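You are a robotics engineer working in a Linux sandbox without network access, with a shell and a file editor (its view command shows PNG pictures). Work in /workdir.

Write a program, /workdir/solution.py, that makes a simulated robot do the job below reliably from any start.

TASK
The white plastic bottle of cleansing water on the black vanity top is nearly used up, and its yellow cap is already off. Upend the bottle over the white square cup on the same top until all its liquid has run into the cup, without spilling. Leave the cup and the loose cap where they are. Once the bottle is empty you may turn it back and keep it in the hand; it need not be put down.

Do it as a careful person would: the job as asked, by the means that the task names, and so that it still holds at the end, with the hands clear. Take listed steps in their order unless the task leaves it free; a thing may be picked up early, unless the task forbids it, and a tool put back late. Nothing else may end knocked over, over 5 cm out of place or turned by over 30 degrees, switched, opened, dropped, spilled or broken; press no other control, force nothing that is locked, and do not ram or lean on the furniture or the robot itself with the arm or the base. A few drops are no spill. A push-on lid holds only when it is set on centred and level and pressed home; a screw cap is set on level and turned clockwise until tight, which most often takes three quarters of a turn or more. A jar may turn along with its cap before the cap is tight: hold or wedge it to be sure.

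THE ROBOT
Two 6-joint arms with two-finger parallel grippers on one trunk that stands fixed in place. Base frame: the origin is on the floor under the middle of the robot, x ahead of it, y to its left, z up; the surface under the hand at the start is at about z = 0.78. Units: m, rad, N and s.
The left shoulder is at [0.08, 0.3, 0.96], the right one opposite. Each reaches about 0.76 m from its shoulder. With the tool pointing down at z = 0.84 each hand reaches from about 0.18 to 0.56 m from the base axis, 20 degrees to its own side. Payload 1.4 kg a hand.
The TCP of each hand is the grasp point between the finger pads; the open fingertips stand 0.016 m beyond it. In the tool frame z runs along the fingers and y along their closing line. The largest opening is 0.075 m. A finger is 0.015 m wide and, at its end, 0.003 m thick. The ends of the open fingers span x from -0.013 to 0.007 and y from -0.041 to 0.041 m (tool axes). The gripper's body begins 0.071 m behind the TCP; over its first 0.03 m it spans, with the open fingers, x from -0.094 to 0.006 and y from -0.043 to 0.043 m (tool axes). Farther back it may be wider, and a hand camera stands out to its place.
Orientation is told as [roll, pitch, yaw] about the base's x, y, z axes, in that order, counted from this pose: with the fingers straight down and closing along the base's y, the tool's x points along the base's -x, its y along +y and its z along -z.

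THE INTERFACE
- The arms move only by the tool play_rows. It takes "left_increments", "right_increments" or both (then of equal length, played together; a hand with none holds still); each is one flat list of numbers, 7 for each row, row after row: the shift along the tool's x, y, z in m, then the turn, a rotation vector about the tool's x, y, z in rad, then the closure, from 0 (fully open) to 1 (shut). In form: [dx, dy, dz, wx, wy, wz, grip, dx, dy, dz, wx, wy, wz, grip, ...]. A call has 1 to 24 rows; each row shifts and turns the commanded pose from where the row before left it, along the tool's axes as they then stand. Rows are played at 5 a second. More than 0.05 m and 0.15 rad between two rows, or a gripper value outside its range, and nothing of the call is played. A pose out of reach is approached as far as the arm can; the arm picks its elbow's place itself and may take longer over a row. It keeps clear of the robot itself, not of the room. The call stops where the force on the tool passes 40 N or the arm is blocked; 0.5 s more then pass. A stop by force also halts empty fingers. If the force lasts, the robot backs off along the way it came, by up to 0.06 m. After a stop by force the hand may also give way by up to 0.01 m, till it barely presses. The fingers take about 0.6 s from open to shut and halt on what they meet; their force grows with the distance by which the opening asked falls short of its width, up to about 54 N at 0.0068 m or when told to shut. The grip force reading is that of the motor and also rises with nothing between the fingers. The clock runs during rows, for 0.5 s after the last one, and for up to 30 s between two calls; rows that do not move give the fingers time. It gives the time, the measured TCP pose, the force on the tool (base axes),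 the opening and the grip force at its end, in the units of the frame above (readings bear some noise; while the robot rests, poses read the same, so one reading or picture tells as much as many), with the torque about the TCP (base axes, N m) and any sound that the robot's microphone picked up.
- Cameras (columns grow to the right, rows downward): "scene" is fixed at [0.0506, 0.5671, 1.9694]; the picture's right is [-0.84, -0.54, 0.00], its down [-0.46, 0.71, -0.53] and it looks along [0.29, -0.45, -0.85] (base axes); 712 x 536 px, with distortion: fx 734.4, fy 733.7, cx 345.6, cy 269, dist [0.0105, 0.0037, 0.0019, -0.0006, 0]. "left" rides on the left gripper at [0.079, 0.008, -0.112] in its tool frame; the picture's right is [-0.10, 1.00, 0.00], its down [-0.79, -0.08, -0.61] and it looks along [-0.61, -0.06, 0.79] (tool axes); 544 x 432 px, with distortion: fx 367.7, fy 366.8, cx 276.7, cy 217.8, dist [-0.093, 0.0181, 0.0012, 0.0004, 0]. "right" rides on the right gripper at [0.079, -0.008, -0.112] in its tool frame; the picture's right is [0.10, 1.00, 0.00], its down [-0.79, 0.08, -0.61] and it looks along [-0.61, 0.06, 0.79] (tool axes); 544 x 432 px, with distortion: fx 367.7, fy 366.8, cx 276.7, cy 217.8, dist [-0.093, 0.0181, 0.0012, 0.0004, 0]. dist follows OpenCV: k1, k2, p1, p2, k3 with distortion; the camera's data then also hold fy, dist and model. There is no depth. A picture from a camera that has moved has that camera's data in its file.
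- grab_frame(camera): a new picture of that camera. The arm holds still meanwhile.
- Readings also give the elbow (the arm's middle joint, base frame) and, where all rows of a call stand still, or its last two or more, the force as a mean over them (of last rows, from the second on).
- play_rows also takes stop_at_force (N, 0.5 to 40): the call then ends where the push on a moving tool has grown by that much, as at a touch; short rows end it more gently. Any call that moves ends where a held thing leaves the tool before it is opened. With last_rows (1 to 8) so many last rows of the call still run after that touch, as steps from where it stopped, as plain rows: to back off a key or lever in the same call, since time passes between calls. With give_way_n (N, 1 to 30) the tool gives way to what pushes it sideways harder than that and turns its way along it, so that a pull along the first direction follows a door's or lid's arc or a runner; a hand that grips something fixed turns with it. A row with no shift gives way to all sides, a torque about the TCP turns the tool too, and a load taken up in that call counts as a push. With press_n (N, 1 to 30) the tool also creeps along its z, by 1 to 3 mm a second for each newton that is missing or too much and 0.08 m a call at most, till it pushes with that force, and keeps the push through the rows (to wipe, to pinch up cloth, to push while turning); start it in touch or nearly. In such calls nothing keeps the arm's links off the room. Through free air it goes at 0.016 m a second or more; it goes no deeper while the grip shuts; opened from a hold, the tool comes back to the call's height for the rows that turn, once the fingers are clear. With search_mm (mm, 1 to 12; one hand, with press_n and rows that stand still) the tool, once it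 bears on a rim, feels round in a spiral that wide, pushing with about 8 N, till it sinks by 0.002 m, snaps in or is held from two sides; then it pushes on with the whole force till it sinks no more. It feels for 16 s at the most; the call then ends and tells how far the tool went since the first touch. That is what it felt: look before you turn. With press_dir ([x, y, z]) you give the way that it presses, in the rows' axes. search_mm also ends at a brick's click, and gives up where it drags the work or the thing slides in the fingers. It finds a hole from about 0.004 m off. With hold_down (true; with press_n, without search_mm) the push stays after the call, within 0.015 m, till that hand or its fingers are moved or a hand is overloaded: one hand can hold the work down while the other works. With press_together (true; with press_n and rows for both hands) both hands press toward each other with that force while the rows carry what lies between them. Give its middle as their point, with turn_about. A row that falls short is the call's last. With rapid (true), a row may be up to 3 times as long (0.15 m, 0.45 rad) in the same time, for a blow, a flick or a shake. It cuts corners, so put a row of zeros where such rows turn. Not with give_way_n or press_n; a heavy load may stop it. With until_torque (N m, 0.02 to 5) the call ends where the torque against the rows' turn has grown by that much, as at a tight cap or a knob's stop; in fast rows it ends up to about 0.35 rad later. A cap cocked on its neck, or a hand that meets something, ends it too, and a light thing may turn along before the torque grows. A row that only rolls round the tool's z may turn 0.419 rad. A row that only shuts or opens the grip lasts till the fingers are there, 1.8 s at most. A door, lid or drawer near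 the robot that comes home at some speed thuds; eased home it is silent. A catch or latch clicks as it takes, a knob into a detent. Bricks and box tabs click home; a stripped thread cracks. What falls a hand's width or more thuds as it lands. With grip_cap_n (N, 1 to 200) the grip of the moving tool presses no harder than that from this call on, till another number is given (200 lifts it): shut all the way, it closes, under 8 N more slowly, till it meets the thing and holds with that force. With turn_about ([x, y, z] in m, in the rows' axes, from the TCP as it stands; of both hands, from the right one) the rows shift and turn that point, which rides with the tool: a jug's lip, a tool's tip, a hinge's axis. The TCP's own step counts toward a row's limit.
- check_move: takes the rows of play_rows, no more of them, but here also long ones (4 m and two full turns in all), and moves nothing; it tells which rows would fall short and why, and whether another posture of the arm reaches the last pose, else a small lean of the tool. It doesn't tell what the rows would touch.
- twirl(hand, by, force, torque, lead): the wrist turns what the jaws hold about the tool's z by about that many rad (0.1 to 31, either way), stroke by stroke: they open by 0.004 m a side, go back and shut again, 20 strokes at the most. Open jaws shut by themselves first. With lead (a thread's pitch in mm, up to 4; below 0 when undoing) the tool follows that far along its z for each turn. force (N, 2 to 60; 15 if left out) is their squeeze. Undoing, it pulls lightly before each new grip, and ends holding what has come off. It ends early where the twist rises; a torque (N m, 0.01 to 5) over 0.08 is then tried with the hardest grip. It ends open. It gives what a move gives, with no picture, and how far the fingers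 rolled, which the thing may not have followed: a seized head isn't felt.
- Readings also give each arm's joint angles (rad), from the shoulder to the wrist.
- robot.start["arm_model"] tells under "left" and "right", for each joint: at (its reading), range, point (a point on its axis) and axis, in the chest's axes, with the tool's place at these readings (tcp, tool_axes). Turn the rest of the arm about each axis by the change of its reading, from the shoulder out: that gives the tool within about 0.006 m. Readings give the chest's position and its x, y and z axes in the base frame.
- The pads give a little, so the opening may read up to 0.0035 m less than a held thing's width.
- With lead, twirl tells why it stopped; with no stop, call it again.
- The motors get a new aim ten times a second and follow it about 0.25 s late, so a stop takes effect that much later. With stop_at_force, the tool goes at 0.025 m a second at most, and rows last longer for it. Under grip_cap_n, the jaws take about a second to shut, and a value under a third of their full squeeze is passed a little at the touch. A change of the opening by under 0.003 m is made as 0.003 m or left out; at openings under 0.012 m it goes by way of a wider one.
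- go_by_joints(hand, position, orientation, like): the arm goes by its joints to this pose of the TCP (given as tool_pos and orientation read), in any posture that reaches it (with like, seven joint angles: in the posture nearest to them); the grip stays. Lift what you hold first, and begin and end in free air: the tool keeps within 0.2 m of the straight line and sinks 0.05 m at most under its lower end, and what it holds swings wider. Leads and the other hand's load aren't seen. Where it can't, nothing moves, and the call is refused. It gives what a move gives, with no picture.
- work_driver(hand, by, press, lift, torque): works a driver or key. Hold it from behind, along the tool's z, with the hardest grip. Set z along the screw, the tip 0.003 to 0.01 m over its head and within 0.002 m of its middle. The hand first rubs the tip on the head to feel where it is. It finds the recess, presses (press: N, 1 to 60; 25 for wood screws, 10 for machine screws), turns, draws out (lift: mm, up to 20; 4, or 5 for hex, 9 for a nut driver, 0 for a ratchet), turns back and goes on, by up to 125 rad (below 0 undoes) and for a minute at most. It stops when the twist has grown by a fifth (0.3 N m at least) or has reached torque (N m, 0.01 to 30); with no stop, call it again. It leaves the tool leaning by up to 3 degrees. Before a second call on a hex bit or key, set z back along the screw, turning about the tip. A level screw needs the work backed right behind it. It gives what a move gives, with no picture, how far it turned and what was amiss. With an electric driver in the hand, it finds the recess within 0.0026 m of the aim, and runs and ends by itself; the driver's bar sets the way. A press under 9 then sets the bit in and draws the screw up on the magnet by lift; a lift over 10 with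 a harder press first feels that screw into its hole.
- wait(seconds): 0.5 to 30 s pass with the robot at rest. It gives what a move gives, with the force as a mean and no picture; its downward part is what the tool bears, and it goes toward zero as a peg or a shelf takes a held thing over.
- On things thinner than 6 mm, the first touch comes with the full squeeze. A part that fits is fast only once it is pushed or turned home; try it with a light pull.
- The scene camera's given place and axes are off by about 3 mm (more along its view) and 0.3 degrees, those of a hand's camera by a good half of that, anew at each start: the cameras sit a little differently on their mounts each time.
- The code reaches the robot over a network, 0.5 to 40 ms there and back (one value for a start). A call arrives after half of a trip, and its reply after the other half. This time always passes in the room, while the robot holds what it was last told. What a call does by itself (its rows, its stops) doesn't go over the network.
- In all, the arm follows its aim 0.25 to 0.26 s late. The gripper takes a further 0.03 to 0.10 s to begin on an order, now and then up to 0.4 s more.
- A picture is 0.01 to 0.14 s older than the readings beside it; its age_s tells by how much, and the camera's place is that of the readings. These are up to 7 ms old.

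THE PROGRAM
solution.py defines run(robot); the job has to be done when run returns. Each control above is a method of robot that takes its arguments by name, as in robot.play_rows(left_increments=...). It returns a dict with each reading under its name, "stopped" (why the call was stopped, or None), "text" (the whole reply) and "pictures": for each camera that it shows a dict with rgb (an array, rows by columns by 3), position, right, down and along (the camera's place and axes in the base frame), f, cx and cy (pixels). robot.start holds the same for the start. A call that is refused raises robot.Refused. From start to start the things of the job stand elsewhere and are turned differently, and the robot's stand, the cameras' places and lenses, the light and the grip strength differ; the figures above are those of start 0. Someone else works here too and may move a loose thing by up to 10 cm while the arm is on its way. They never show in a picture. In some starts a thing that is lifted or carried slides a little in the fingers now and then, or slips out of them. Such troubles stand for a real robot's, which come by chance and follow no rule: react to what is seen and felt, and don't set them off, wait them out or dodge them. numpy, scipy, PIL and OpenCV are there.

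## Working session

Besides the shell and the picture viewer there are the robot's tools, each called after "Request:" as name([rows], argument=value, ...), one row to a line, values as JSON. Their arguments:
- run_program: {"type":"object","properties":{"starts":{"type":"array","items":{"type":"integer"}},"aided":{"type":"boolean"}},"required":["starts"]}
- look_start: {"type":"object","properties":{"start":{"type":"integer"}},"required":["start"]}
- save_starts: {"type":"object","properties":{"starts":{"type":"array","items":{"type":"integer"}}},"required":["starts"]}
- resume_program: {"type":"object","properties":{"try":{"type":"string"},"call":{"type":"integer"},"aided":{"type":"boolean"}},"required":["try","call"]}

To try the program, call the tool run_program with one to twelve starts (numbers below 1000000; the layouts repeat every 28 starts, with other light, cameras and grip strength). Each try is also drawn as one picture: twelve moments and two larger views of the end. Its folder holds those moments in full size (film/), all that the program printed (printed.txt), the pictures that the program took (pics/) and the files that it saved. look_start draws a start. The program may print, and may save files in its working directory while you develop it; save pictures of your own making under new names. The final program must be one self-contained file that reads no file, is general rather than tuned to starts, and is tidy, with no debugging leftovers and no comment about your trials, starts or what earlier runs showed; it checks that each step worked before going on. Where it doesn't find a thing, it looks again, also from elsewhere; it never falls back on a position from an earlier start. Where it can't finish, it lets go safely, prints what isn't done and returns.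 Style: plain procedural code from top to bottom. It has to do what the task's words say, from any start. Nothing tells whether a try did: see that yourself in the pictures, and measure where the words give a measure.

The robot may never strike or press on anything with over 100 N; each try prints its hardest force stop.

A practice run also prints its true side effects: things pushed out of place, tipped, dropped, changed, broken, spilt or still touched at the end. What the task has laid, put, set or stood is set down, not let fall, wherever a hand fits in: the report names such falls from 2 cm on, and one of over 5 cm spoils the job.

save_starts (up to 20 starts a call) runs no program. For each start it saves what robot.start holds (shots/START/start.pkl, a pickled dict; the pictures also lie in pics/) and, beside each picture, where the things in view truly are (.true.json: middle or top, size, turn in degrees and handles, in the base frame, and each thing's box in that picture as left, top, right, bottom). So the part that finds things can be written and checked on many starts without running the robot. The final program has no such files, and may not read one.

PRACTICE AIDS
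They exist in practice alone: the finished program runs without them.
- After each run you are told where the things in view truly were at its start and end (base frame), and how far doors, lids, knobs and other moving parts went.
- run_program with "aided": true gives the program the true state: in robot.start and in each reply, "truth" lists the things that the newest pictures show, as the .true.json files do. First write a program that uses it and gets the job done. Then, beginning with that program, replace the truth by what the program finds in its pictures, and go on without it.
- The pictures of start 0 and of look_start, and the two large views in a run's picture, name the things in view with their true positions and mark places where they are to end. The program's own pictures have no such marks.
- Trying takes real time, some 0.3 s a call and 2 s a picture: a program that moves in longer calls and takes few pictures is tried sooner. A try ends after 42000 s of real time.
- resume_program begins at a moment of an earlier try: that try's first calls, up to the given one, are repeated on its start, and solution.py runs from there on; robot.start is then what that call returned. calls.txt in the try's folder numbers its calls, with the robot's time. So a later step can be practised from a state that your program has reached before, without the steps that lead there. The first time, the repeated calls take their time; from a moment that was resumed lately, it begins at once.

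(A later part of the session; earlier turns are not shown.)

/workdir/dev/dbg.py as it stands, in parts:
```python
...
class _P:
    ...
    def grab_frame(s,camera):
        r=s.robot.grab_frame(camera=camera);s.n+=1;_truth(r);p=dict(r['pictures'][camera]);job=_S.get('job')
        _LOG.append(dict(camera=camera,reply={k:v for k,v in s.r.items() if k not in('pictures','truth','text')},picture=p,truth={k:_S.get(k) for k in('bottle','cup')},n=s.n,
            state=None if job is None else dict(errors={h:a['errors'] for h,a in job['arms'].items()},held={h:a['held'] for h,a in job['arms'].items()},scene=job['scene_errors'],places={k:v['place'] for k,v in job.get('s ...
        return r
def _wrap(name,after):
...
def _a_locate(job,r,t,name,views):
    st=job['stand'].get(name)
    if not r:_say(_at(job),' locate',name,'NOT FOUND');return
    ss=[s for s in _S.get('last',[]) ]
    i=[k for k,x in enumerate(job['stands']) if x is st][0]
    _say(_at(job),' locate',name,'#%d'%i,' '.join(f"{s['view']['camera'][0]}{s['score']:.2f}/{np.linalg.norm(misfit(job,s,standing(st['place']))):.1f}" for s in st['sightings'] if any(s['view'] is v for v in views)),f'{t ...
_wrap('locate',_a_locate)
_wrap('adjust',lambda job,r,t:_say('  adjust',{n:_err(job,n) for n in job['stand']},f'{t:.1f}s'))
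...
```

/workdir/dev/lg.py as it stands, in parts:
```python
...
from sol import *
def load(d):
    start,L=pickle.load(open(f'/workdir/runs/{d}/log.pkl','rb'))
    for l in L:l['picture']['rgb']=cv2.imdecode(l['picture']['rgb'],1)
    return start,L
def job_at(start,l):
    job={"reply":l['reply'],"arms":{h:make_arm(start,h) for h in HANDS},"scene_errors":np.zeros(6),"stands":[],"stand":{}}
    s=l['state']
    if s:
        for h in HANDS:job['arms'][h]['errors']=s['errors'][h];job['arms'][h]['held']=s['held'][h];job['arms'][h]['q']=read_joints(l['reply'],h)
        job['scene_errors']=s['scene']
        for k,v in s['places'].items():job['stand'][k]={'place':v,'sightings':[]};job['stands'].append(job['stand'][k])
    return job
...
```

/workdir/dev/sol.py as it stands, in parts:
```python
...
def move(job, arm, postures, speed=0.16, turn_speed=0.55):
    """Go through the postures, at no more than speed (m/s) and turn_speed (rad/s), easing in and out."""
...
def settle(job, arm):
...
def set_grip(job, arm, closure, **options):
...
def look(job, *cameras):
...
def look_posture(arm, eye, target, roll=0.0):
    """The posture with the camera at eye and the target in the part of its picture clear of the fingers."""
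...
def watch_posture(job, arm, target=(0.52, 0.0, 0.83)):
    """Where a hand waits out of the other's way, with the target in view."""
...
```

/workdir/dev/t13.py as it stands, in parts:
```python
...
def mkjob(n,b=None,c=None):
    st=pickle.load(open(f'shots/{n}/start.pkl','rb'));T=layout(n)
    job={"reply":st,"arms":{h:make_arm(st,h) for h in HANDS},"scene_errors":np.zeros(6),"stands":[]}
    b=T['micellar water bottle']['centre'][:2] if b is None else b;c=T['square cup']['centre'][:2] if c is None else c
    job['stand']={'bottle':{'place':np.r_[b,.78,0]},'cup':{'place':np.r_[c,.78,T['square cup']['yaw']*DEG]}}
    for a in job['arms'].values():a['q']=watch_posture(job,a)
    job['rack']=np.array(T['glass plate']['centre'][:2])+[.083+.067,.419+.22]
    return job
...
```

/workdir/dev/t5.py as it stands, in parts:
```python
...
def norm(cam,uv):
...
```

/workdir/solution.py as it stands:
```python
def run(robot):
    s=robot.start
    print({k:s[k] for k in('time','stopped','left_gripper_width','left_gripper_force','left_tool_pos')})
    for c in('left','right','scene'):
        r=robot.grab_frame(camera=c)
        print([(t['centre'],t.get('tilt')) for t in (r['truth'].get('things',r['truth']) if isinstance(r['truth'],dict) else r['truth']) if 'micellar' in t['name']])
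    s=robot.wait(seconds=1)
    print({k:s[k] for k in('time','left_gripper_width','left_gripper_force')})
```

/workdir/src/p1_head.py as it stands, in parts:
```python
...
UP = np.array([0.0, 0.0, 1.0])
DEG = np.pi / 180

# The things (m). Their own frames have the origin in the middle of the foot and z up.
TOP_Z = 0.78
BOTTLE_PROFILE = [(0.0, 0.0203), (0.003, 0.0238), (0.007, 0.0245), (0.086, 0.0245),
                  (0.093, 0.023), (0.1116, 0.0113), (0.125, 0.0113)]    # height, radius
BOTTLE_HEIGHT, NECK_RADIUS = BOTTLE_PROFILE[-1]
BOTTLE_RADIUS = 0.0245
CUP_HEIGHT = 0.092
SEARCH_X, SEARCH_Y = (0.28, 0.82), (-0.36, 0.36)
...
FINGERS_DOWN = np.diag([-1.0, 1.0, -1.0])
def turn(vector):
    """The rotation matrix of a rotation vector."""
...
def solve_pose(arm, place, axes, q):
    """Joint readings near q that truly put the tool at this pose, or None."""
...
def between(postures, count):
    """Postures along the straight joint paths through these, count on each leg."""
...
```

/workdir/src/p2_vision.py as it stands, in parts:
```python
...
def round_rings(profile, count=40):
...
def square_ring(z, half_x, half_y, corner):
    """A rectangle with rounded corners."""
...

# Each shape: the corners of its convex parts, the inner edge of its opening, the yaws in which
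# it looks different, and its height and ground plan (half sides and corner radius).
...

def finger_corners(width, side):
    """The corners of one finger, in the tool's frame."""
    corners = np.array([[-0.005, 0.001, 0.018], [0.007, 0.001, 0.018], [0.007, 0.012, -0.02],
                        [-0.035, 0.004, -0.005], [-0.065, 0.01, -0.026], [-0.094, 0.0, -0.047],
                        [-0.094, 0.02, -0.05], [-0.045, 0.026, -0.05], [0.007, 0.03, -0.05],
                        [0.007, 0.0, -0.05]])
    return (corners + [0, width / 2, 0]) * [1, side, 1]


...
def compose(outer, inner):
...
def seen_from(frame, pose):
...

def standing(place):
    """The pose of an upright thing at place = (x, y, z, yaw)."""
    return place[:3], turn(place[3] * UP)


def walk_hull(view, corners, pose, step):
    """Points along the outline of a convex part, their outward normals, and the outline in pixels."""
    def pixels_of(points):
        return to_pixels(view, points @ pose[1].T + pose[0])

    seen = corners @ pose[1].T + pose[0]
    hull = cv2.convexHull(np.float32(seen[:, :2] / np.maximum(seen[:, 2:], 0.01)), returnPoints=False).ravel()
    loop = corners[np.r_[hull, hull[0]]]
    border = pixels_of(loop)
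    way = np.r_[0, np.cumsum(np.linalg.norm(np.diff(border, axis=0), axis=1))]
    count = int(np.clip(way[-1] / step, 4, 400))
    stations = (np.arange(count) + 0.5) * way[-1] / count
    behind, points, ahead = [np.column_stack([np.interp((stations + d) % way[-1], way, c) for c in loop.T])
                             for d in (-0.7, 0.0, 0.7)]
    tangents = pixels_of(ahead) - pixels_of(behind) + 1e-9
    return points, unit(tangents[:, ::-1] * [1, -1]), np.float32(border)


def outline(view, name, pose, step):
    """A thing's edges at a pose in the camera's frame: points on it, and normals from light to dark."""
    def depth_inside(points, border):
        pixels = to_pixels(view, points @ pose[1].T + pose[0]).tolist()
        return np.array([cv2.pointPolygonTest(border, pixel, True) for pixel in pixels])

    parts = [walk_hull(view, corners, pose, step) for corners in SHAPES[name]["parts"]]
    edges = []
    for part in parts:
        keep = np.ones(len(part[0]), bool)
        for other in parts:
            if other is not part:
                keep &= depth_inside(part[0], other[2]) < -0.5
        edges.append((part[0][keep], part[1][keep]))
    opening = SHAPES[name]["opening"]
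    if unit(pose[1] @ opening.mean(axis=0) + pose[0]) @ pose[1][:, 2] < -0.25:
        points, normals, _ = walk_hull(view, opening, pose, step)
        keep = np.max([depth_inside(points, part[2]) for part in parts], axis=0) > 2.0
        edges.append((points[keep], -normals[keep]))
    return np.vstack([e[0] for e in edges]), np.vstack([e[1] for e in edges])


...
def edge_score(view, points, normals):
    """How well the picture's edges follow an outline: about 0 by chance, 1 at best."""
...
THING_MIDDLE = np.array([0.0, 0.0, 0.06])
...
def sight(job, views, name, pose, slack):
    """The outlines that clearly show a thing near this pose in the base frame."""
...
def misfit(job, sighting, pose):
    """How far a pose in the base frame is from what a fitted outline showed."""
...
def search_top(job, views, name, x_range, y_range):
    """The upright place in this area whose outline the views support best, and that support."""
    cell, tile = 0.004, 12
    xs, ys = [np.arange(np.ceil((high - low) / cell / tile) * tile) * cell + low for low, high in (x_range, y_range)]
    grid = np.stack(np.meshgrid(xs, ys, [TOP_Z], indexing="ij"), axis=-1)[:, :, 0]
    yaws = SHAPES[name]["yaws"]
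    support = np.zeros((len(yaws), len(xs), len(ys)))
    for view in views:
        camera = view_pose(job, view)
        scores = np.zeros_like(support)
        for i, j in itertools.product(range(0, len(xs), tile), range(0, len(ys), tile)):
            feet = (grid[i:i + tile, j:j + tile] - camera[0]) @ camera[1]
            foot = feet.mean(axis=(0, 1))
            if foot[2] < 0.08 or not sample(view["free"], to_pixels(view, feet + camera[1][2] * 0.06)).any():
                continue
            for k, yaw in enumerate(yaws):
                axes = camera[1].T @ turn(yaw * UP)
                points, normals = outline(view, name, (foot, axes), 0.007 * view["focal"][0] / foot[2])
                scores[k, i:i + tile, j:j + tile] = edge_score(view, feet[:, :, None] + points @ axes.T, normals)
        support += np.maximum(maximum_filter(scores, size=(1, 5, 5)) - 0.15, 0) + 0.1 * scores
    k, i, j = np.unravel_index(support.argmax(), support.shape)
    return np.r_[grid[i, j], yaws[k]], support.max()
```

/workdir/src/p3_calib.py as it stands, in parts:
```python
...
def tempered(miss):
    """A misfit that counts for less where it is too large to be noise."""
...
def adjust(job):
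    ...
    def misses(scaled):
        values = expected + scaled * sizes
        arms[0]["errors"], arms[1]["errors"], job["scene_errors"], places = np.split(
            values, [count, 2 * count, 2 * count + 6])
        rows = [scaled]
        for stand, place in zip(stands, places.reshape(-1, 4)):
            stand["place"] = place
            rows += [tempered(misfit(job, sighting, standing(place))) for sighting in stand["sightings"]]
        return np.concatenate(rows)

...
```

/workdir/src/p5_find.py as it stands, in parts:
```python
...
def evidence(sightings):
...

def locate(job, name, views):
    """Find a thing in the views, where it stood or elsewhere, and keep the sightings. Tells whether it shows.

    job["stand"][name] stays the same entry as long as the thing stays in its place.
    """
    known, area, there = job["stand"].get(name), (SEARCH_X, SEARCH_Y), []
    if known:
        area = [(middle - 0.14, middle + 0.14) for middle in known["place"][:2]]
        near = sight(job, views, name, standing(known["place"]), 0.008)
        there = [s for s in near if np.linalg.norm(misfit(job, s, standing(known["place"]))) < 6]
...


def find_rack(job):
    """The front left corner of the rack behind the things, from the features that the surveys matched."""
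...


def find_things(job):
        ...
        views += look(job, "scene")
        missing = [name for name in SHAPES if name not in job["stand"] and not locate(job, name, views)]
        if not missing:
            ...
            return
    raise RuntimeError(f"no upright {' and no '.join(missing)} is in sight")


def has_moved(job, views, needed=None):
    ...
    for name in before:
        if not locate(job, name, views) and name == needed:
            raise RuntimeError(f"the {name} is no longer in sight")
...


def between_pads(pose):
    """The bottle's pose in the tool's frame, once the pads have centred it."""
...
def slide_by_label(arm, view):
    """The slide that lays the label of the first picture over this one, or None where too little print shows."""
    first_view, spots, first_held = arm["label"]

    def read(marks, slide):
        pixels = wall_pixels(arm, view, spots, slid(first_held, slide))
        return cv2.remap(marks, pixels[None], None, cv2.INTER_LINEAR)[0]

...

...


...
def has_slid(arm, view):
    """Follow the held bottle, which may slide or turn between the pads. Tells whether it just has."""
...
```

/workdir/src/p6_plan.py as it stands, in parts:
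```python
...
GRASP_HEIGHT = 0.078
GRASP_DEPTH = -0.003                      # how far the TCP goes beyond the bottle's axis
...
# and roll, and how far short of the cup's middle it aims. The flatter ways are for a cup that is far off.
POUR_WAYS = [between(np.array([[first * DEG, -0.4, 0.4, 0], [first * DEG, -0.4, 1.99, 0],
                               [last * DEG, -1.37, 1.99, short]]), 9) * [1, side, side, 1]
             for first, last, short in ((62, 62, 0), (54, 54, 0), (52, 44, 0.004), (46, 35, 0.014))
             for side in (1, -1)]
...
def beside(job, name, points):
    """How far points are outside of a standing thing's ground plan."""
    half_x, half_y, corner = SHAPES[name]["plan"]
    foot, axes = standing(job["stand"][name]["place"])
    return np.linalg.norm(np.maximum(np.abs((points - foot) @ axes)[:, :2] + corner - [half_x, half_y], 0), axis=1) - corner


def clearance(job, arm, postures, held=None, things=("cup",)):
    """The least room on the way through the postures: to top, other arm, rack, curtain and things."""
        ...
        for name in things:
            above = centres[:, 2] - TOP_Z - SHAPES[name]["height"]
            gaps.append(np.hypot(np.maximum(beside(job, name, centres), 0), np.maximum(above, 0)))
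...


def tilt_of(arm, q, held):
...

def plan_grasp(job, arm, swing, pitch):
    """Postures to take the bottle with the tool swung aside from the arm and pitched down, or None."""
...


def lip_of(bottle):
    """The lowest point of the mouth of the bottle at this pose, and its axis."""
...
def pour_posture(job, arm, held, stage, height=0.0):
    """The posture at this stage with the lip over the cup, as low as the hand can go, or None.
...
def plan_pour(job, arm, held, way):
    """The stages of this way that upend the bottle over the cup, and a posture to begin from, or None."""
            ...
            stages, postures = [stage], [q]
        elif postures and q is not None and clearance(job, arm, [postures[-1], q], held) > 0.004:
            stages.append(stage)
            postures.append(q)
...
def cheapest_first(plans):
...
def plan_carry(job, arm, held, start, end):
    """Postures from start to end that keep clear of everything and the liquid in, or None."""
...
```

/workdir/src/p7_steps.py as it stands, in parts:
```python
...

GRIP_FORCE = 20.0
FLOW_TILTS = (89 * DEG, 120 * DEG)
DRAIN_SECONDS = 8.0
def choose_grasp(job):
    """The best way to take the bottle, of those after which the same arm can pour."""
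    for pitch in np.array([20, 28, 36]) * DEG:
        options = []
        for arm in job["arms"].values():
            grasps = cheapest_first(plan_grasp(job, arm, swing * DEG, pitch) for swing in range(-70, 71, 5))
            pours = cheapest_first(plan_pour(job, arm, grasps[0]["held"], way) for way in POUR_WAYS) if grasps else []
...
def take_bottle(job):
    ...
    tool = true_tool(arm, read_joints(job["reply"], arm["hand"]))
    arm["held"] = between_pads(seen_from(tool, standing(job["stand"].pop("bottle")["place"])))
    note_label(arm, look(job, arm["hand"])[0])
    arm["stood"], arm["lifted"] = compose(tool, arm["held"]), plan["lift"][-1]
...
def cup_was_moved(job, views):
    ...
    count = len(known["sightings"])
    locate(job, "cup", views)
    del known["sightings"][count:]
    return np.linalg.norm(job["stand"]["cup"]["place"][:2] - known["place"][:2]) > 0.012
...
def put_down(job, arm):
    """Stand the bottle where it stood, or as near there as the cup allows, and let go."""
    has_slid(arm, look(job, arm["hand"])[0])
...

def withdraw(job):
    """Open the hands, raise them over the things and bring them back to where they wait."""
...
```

```bash
cd /workdir && cp -r src src_before_fallen && python - <<'E'
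def edit(p,*pairs):
    s=open(p).read()
    for a,b in pairs:
        assert s.count(a)==1,(p,a,s.count(a));s=s.replace(a,b)
    open(p,'w').write(s)
def cut(p,a,b):
    s=open(p).read();return s[s.index(a):s.index(b)]
edit('src/p1_head.py',('DEG = np.pi / 180\n','DEG = np.pi / 180\nORIGIN = np.zeros(3), np.eye(3)\n'))
p='src/p2_vision.py'
edit(p,(cut(p,'# Each shape: the corners','def finger_corners'),'''# Each shape: the corners of its convex parts, the inner edge of its opening, its pose at rest on the top, the
# yaws to search and the turns to try from the best one, and its height and ground plan (half sides, corner).
SHAPES = {
    "bottle": {"parts": [round_rings(BOTTLE_PROFILE[:-1]), round_rings(BOTTLE_PROFILE[-2:])],
               "opening": round_rings([(BOTTLE_HEIGHT, NECK_RADIUS - 0.0005)]),
               "rest": ORIGIN, "yaws": [0.0], "turns": [0.0],
               "height": BOTTLE_HEIGHT, "plan": (BOTTLE_RADIUS,) * 3},
    "cup": {"parts": [np.vstack([square_ring(0.0046, 0.0312, 0.0291, 0.0123),
                                 square_ring(CUP_HEIGHT, 0.0361, 0.0341, 0.012)])],
            "opening": square_ring(CUP_HEIGHT, 0.0322, 0.0302, 0.0082),
            "rest": ORIGIN, "yaws": np.arange(0, 90, 15) * DEG, "turns": [0.0, 90 * DEG],
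            "height": CUP_HEIGHT, "plan": (0.0361, 0.0341, 0.012)},
}
SHAPES["fallen bottle"] = {
    **SHAPES["bottle"], "rest": (np.array([-BOTTLE_HEIGHT / 2, 0, BOTTLE_RADIUS]), turn([0, 90 * DEG, 0])),
    "yaws": np.arange(0, 360, 12) * DEG, "turns": np.arange(-8, 9, 4) * DEG,
    "height": 2 * BOTTLE_RADIUS, "plan": (BOTTLE_HEIGHT / 2, BOTTLE_RADIUS, 0.005)}
THINGS = {"bottle": ("bottle", "fallen bottle"), "cup": ("cup",)}


'''),
(cut(p,'def standing(place)','def walk_hull'),'''def resting(shape, place):
    """The pose of a shape that rests at place = (x, y, z, yaw)."""
    return compose((place[:3], turn(place[3] * UP)), SHAPES[shape]["rest"])


'''),
('''                axes = camera[1].T @ turn(yaw * UP)
                points, normals = outline(view, name, (foot, axes), 0.007 * view["focal"][0] / foot[2])
                scores[k, i:i + tile, j:j + tile] = edge_score(view, feet[:, :, None] + points @ axes.T, normals)
''','''                shift, axes = compose((np.zeros(3), camera[1].T), resting(name, np.r_[0, 0, 0, yaw]))
                points, normals = outline(view, name, (foot + shift, axes), 0.007 * view["focal"][0] / foot[2])
                points = feet[:, :, None] + (points @ axes.T + shift)
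                scores[k, i:i + tile, j:j + tile] = edge_score(view, points, normals)
'''),
('"""The upright place in this area whose outline the views support best, and that support."""','"""The place in this area where the views best support a shape\'s outline."""'),
('    return np.r_[grid[i, j], yaws[k]], support.max()','    return np.r_[grid[i, j], yaws[k]]'))
s=open(p).read()
import re
a=s.index('def outline(view, name')
s=s[:a]+re.sub(r'\bname\b','shape',s[a:]);open(p,'w').write(s)
edit('src/p3_calib.py',('''            rows += [tempered(misfit(job, sighting, standing(place))) for sighting in stand["sightings"]]''',
'''            pose = resting(stand["shape"], place)
            rows += [tempered(misfit(job, sighting, pose)) for sighting in stand["sightings"]]'''))
p='src/p5_find.py'
edit(p,(cut(p,'def locate(job','def find_rack'),'''def best_place(job, views, shape, area):
    """Where in the area a shape shows best, and its sightings there."""
    found = search_top(job, views, shape, *area)
    places = [found + [0, 0, 0, yaw] for yaw in SHAPES[shape]["turns"]]
    return max(({"shape": shape, "place": place, "sightings": sight(job, views, shape, resting(shape, place), 0.012)}
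                for place in places), key=lambda stand: evidence(stand["sightings"]))


def locate(job, name, views):
    """Find a thing anywhere on the top, upright or else fallen over. Tells whether it shows."""
    for shape in THINGS[name]:
        stand = best_place(job, views, shape, (SEARCH_X, SEARCH_Y))
        if evidence(stand["sightings"]) > 0.8:
            job["stand"][name] = stand
            job["stands"].append(stand)
            return True
    return False


def locate_again(job, name, views):
    """Find a thing where it was or near there, and keep the sightings. Tells whether it shows.

    job["stand"][name] stays the same entry as long as the thing stays in its place.
    """
    known = job["stand"][name]
    pose = resting(known["shape"], known["place"])
    near = sight(job, views, known["shape"], pose, 0.008)
    there = [sighting for sighting in near if np.linalg.norm(misfit(job, sighting, pose)) < 6]
    if not len(there) == len(near) > 1:
        stand = best_place(job, views, known["shape"], [(at - 0.14, at + 0.14) for at in known["place"][:2]])
        if evidence(there) <= max(0.8 * evidence(stand["sightings"]), 0.1):
            if evidence(stand["sightings"]) < 0.3:
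                return False
            job["stand"][name] = stand
            job["stands"].append(stand)
            return True
    known["sightings"] += there
    return True


'''),
('missing = [name for name in SHAPES if','missing = [name for name in THINGS if'),
('''f"no upright {' and no '.join(missing)} is in sight"''','''f"no {' and no '.join(missing)} is in sight"'''),
('if not locate(job, name, views) and name == needed','if not locate_again(job, name, views) and name == needed'),
('''    first_view, spots, first_held = arm["label"]

''','''    first_view, spots, first_held = arm["label"]
    if len(spots) < 500:
        return None

'''))
p='src/p6_plan.py'
edit(p,('''    half_x, half_y, corner = SHAPES[name]["plan"]
    foot, axes = standing(job["stand"][name]["place"])
    return np.linalg.norm(np.maximum(np.abs((points - foot) @ axes)[:, :2] + corner - [half_x, half_y], 0), axis=1) - corner
''','''    stand = job["stand"][name]
    half_x, half_y, corner = SHAPES[stand["shape"]]["plan"]
    offsets = np.abs((points - stand["place"][:3]) @ turn(stand["place"][3] * UP))[:, :2]
    return np.linalg.norm(np.maximum(offsets + corner - [half_x, half_y], 0), axis=1) - corner
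'''),('outside of a standing thing','outside of a thing'),
('TOP_Z - SHAPES[name]["height"]','TOP_Z - SHAPES[job["stand"][name]["shape"]]["height"]'),
('''POUR_WAYS = [between(np.array([[first * DEG, -0.4, 0.4, 0], [first * DEG, -0.4, 1.99, 0],
                               [last * DEG, -1.37, 1.99, short]]), 9) * [1, side, side, 1]
''','''POUR_WAYS = [between(np.array([[5 * DEG, 0, 0, 0], [first * DEG, -0.4, 0.4, 0], [first * DEG, -0.4, 1.99, 0],
                               [last * DEG, -1.37, 1.99, short]]), 9) * [1, side, side, 1]
'''),
(cut(p,'def plan_grasp','def lip_of'),'''def lift_poses(bottle):
    """The poses of the bottle as it is lifted from this one. A fallen bottle rises mouth first."""
    foot, axes = bottle
    righting = 0.6 * np.cross(axes[:, 2], UP)
    return [(foot + height * UP, turn(part * righting) @ axes) for height, part in ((0.06, 0.6), (0.125, 1.0))]


def solve_hold(arm, bottle, held, q):
    """Joint readings near q that put the held bottle at this pose, or None."""
    return None if q is None else solve_pose(arm, *compose(bottle, seen_from(held, ORIGIN)), q)


def plan_grasp(job, arm, swing, pitch):
    """Postures to take the bottle with the tool swung round it and pitched toward its foot, or None."""
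    stand = job["stand"]["bottle"]
    foot, axes = resting(stand["shape"], stand["place"])
    middle = foot + axes @ THING_MIDDLE
    bearing = np.arctan2(*(middle - arm["points"][0])[1::-1])
    axes = (turn(bearing * UP) if stand["shape"] == "bottle" else axes) @ turn(swing * UP)
    tool = np.array([GRASP_DEPTH, 0, GRASP_HEIGHT]), turn([0, pitch - np.pi / 2, 0]) @ FINGERS_DOWN
    held = seen_from(tool, ORIGIN)
    eye = middle + turn((bearing + np.clip(swing, -0.6, 0.6)) * UP) @ [-0.29, 0, 0.98 - middle[2]]
    postures = [look_posture(arm, eye, middle)]
    approach = [(foot - back * axes[:, 0] + up * UP, axes) for back, up in ((0.075, 0.005), (0.04, 0.002), (0, 0))]
    for bottle in approach + lift_poses((foot, axes)):
        postures.append(solve_hold(arm, bottle, held, postures[-1]))
    if postures[-1] is None:
        return None
    room = min(clearance(job, arm, [watch_posture(job, arm), *postures[:2]], things=THINGS),
               clearance(job, arm, postures[1:4]), clearance(job, arm, postures[4:], held))
    if room < 0.003:
        return None
    cost = (100 * max(0.03 - room, 0) + 300 * max(0.012 - room, 0) + 2 * swing ** 2
            + 4 * max(postures[1][2] - 2.5, 0) + 4 * max(0.9 - postures[-1][2], 0))
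    return {"arm": arm, "swing": swing, "pitch": pitch, "look": postures[:1], "before": postures[1:2],
            "reach": postures[2:4], "lift": postures[4:], "held": held, "cost": cost}


'''),
('''        elif postures and q is not None and clearance(job, arm, [postures[-1], q], held) > 0.004:
''','''        elif (postures and q is not None and tilt_of(arm, q, held) > tilt_of(arm, postures[-1], held)
              and clearance(job, arm, [postures[-1], q], held) > 0.004):
'''))
p='src/p7_steps.py'
edit(p,('''    for pitch in np.array([20, 28, 36]) * DEG:
''','''    pitches, swings = GRASP_ANGLES[job["stand"]["bottle"]["shape"]]
    for pitch in np.array(pitches) * DEG:
'''),('for swing in range(-70, 71, 5))','for swing in swings)'),
('GRIP_FORCE = 20.0\n','''GRASP_ANGLES = {"bottle": ((20, 28, 36), range(-70, 71, 5)),                     # pitches and swings, in degrees
                "fallen bottle": ((-40, -48, -30, -20, -10, 0, 10, 20, 30), (0, -6, 6))}
GRIP_FORCE = 20.0
'''),
('''    arm["held"] = between_pads(seen_from(tool, standing(job["stand"].pop("bottle")["place"])))
''','''    stand = job["stand"].pop("bottle")
    arm["held"] = between_pads(seen_from(tool, resting(stand["shape"], stand["place"])))
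'''),
('    locate(job, "cup", views)\n','    locate_again(job, "cup", views)\n'),
(cut(p,'    """Stand the bottle where it stood','def withdraw'),'''    """Put the bottle back where it was, or as near there as the cup allows, and let go."""
    has_slid(arm, look(job, arm["hand"])[0])
    for shift in sorted(itertools.product((0, -0.03, 0.03), (0, -0.03, 0.03), [0]), key=np.linalg.norm):
        foot, axes = arm["stood"][0] + shift, arm["stood"][1]
        poses = [*lift_poses((foot, axes))[::-1], (foot + 0.026 * UP, axes), (foot - 0.002 * UP, axes)]
        down = [solve_hold(arm, pose, arm["held"], arm["lifted"]) for pose in poses]
        if any(q is None for q in down) or clearance(job, arm, down[:-1], arm["held"]) < 0.012:
            continue
        way = plan_carry(job, arm, arm["held"], arm["q"], down[0])
        if way:
            move(job, arm, way + down[1:-1], 0.1, 0.4)
            settle(job, arm)
            move(job, arm, down[-1:], 0.02)
            arm["held"] = None
            set_grip(job, arm, 0.0)
            return
    raise RuntimeError("there is no free place to put the bottle down")


'''))
edit('dev/dbg.py',("standing(st['place'])","resting(st['shape'],st['place'])"),("' locate',name,'#%d'%i","' locate',st['shape'],'#%d'%i"),("_wrap('locate',_a_locate)","_wrap('locate',_a_locate);_wrap('locate_again',_a_locate)"),
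("places={k:v['place']","shapes={k:v['shape'] for k,v in job.get('stand',{}).items()},places={k:v['place']"))
edit('dev/lg.py',("job['stand'][k]={'place':v,","job['stand'][k]={'shape':s.get('shapes',{}).get(k,k),'place':v,"),("def load(d):","def standing(p):return resting('cup',p)\ndef load(d):"))
edit('dev/t13.py',("{'bottle':{'place'","{'bottle':{'shape':'bottle','place'"),("'cup':{'place'","'cup':{'shape':'cup','place'"))
E
./mk.sh; cat > dev/t50.py <<'E'
import sys;sys.path.insert(0,'/workdir/dev')
from t13 import *
for n in eval(sys.argv[1]):
    out=[];t=time.time()
    for yaw in range(-150,181,30):
        job=mkjob(n);S=job['stand']['bottle'];S['shape']='fallen bottle';a=yaw*DEG
        S['place']=np.r_[S['place'][:2]+.07*np.array([np.cos(a),np.sin(a)]),.78,a]
        try:
            g=choose_grasp(job);arm=g['arm'];P=cheapest_first(plan_pour(job,arm,g['held'],w) for w in POUR_WAYS)
            ok=any(plan_carry(job,arm,g['held'],g['lift'][-1],p['ready']) for p in P)
            out.append(f"{arm['hand'][0]}{g['pitch']/DEG:.0f}t{tilt_of(arm,pour_posture(job,arm,g['held'],P[0]['stages'][-1]),g['held'])/DEG:.0f}{'' if ok else '!'}")
        except RuntimeError:out.append('-')
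    print(n,mkjob(n)['stand']['bottle']['place'][:2],job['stand']['cup']['place'][:2],' '.join(f'{o:9s}' for o in out),round(time.time()-t),flush=True)
E
(OMP_NUM_THREADS=1 python dev/t50.py "range(0,28,4)" > /tmp/a.txt & OMP_NUM_THREADS=1 python dev/t50.py "(7,9,10,11,18,22,26)" > /tmp/b.txt; wait); echo "yaw -150..180"; cat /tmp/a.txt /tmp/b.txt
```

```text
yaw -150..180
0 [ 0.53 -0.07] [0.47 0.08] -         -         -         -         r-40t170  r-40t170  r-40t170  r-40t170  r-48t168  -         -         -         8
4 [ 0.67 -0.03] [0.51 0.03] -         -         -         -         -         -         -         -         -         -         -         -         4
8 [0.52 0.02] [0.61 0.14] -         -         l-40t170  l-40t170  l-40t170  l-40t170  -         -         -         -         -         -         7
12 [ 0.51 -0.04] [ 0.61 -0.05] -         -         l-40t162  -         -         -         -         -         r-40t170  -         -         -         5
16 [0.62 0.08] [0.53 0.03] -         -         -         -         -         -         -         -         -         -         -         -         4
20 [ 0.39 -0.07] [0.59 0.12] -         l-40t170  l-40t170  l-40t170  l-40t170  l-40t170  l-40t170! r-40t150  r-40t150  r-40t150! -         -         11
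24 [ 0.61 -0.12] [0.59 0.04] -         -         -         -         -         -         -         -         -         -         -         -         4
7 [ 0.51 -0.03] [0.65 0.08] -         -         l-40t162  l-40t162  l-48t160  l-40t162  l-40t162  -         -         -         -         -         8
9 [ 0.55 -0.08] [0.63 0.13] -         -         -         -         -         -         -         -         -         -         -         -         5
10 [ 0.62 -0.06] [0.62 0.06] -         -         -         -         -         -         -         -         -         -         -         -         4
11 [ 0.45 -0.08] [ 0.61 -0.04] -         l-40t162  l-40t162  l-40t162  r-40t170  r-40t170  -         r-40t170  r-40t170  r-30t172! r30t136   -         12
18 [ 0.67 -0.04] [0.56 0.1 ] -         -         -         -         -         -         -         -         -         -         -         -         4
22 [ 0.42 -0.1 ] [0.41 0.14] -         l-40t170  l-40t170  l-40t170  r-40t170  r-40t170  r-40t170  r-40t170  r-40t170  r-30t172! r20t150   -         16
26 [0.45 0.06] [0.64 0.13] l30t133   l-30t172! l-40t170  l-40t170  l-40t170  l-40t170  l-40t170  l-20t174  l30t133   -         -         -         13
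```

```bash
cd /workdir && ls && wc -l src/*.py && cat mk.sh && cat src/p1_head.py
```

```text
__pycache__
dev
lst.py
mk.sh
mont.py
pics
runs
shots
sm.py
solution.py
src
src_before_fallen
start0
  153 src/p1_head.py
  282 src/p2_vision.py
   74 src/p3_calib.py
   83 src/p4_motion.py
  201 src/p5_find.py
  183 src/p6_plan.py
  221 src/p7_steps.py
 1197 total
#!/bin/bash
cd /workdir; cat src/p*.py > dev/sol.py; cat dev/sol.py $1 > solution.py
"""Empty the bottle of cleansing water into the square cup.

1. Both hand cameras look over the vanity top. Their pictures calibrate the arms, whose
   joint readings are some degrees off, and show where the bottle and the cup stand.
2. One hand takes the bottle from the side, just under its shoulder.
3. It carries the bottle to the cup and upends it slowly, with the lip low over the cup
   and the gripper above the stream. It lets it drain, turns it back and draws away.
"""
import itertools

import cv2
import numpy as np
from scipy.ndimage import maximum_filter
from scipy.optimize import least_squares
from scipy.spatial.distance import cdist
from scipy.spatial.transform import Rotation

HANDS = ("left", "right")
OTHER = {"left": "right", "right": "left"}
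UP = np.array([0.0, 0.0, 1.0])
DEG = np.pi / 180
ORIGIN = np.zeros(3), np.eye(3)

# The things (m). Their own frames have the origin in the middle of the foot and z up.
TOP_Z = 0.78
BOTTLE_PROFILE = [(0.0, 0.0203), (0.003, 0.0238), (0.007, 0.0245), (0.086, 0.0245),
                  (0.093, 0.023), (0.1116, 0.0113), (0.125, 0.0113)]    # height, radius
BOTTLE_HEIGHT, NECK_RADIUS = BOTTLE_PROFILE[-1]
BOTTLE_RADIUS = 0.0245
CUP_HEIGHT = 0.092
SEARCH_X, SEARCH_Y = (0.28, 0.82), (-0.36, 0.36)


# ---------------------------------------------------------------- kinematics

JOINTS = [0, 1, 3, 4, 5, 6]               # the six of the seven listed joints that move
FINGERS_DOWN = np.diag([-1.0, 1.0, -1.0])


def turn(vector):
    """The rotation matrix of a rotation vector."""
    return Rotation.from_rotvec(vector).as_matrix()


def turn_between(start, end):
    """The rotation vector that takes the axes start to the axes end."""
    return Rotation.from_matrix(end @ start.T).as_rotvec()


def unit(vector):
    return vector / np.linalg.norm(vector, axis=-1, keepdims=True)


def read_tool(reply, hand):
    axes = Rotation.from_euler("xyz", reply[hand + "_orientation"]).as_matrix() @ FINGERS_DOWN
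    return np.array(reply[hand + "_tool_pos"]), axes


def read_joints(reply, hand):
    return np.array(reply[hand + "_joint angles"])[JOINTS]


def read_camera(picture):
    axes = np.column_stack([picture["right"], picture["down"], picture["along"]])
    return np.array(picture["position"]), Rotation.from_matrix(axes).as_matrix()


def make_arm(start, hand):
    """An arm's geometry, what it was last told, and its errors (all zero as yet)."""
    model = start["arm_model"][hand]
    chest, chest_axes = np.array(start["chest position"]), np.array(start["chest axes"]).T
    tool, tool_axes = read_tool(start, hand)
    camera, camera_axes = read_camera(start["pictures"][hand])
    low, high = np.array(model["range"])[JOINTS].T
    return {"hand": hand, "side": 1 if hand == "left" else -1,
            "at": np.array(model["at"])[JOINTS], "low": low, "high": high,
            "points": np.array(model["point"])[JOINTS] @ chest_axes.T + chest,
            "axes": unit(np.array(model["axis"])[JOINTS] @ chest_axes.T),
            "tcp": chest_axes @ model["tcp"] + chest,
            "tool_axes": Rotation.from_matrix(chest_axes @ np.array(model["tool_axes"]).T).as_matrix(),
            "camera": tool_axes.T @ (camera - tool), "camera_axes": tool_axes.T @ camera_axes,
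            "q": read_joints(start, hand), "trim": np.zeros(6), "drag": np.zeros(6), "told": (tool, tool_axes),
            "grip": 0.0, "held": None,
            "errors": np.zeros(len(ARM_ERROR_SIZES)), "guess": np.zeros(len(ARM_ERROR_SIZES))}


def chain(arm, q):
    """The tool's place and axes, and each joint's point and axis, as the readings q tell them."""
    axes, shift = np.eye(3), np.zeros(3)
    points, directions = np.zeros((6, 3)), np.zeros((6, 3))
    for i, step in enumerate(turn(arm["axes"] * (q - arm["at"])[:, None])):
        points[i], directions[i] = axes @ arm["points"][i] + shift, axes @ arm["axes"][i]
        axes = axes @ step
        shift = points[i] - axes @ arm["points"][i]
    return axes @ arm["tcp"] + shift, axes @ arm["tool_axes"], points, directions


# Likely sizes of an arm's errors: joint offsets, shift of the whole arm, shift and turn
# of its camera on the mount, and sag (rad for each m that the shoulder reaches out).
ARM_ERROR_SIZES = np.r_[np.array([0.6, 0.6, 0.6, 3.5, 3.0, 3.5]) * DEG, [0.002] * 3,
                        [0.0015] * 3, [0.2 * DEG] * 3, 0.015]
SCENE_ERROR_SIZES = np.r_[[0.004] * 3, [0.3 * DEG] * 3]


def true_chain(arm, q):
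    """Like chain, with the arm's errors. The tool's place is read rightly in the start posture."""
    errors = arm["errors"]
    if arm.get("shift_of") is not errors:
        arm["shift_of"] = errors
        arm["shift"] = arm["tcp"] - chain(arm, arm["at"] + errors[:6])[0] + errors[6:9]
    offsets = errors[:6].copy()
    offsets[1] += errors[15] * 0.25 * (np.sin(q[1]) - np.sin(arm["at"][1]))
    tool, axes, points, directions = chain(arm, q + offsets)
    return tool + arm["shift"], axes, points + arm["shift"], directions


def true_tool(arm, q):
    return true_chain(arm, q)[:2]


def camera_on_tool(arm):
    return arm["camera"] + arm["errors"][9:12], turn(arm["errors"][12:15]) @ arm["camera_axes"]


def within_range(arm, q):
    """q, kept off the joints' stops and off the stretched-out elbow."""
    q = np.clip(q, arm["low"] + 0.06, arm["high"] - 0.06)
    q[2] = max(q[2], 0.5)
    return q


def solve_pose(arm, place, axes, q):
    """Joint readings near q that truly put the tool at this pose, or None."""
    for _ in range(40):
        tool, tool_axes, points, directions = true_chain(arm, q)
        miss = np.r_[place - tool, 0.2 * turn_between(tool_axes, axes)]
        if np.linalg.norm(miss) < 1e-4:
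            return q
        jacobian = np.hstack([np.cross(directions, tool - points), 0.2 * directions]).T
        step = np.linalg.solve(jacobian.T @ jacobian + 1e-5 * np.eye(6), jacobian.T @ miss)
        q = within_range(arm, q + step * min(1.0, 0.4 / np.abs(step).max()))
    return None


def raised(arm, q, height):
    tool, axes = true_tool(arm, q)
    return solve_pose(arm, tool + height * UP, axes, q)


def between(postures, count):
    """Postures along the straight joint paths through these, count on each leg."""
    legs = [np.linspace(a, b, count, endpoint=False) for a, b in zip(postures, postures[1:])]
    return np.vstack([*legs, postures[-1]])
```

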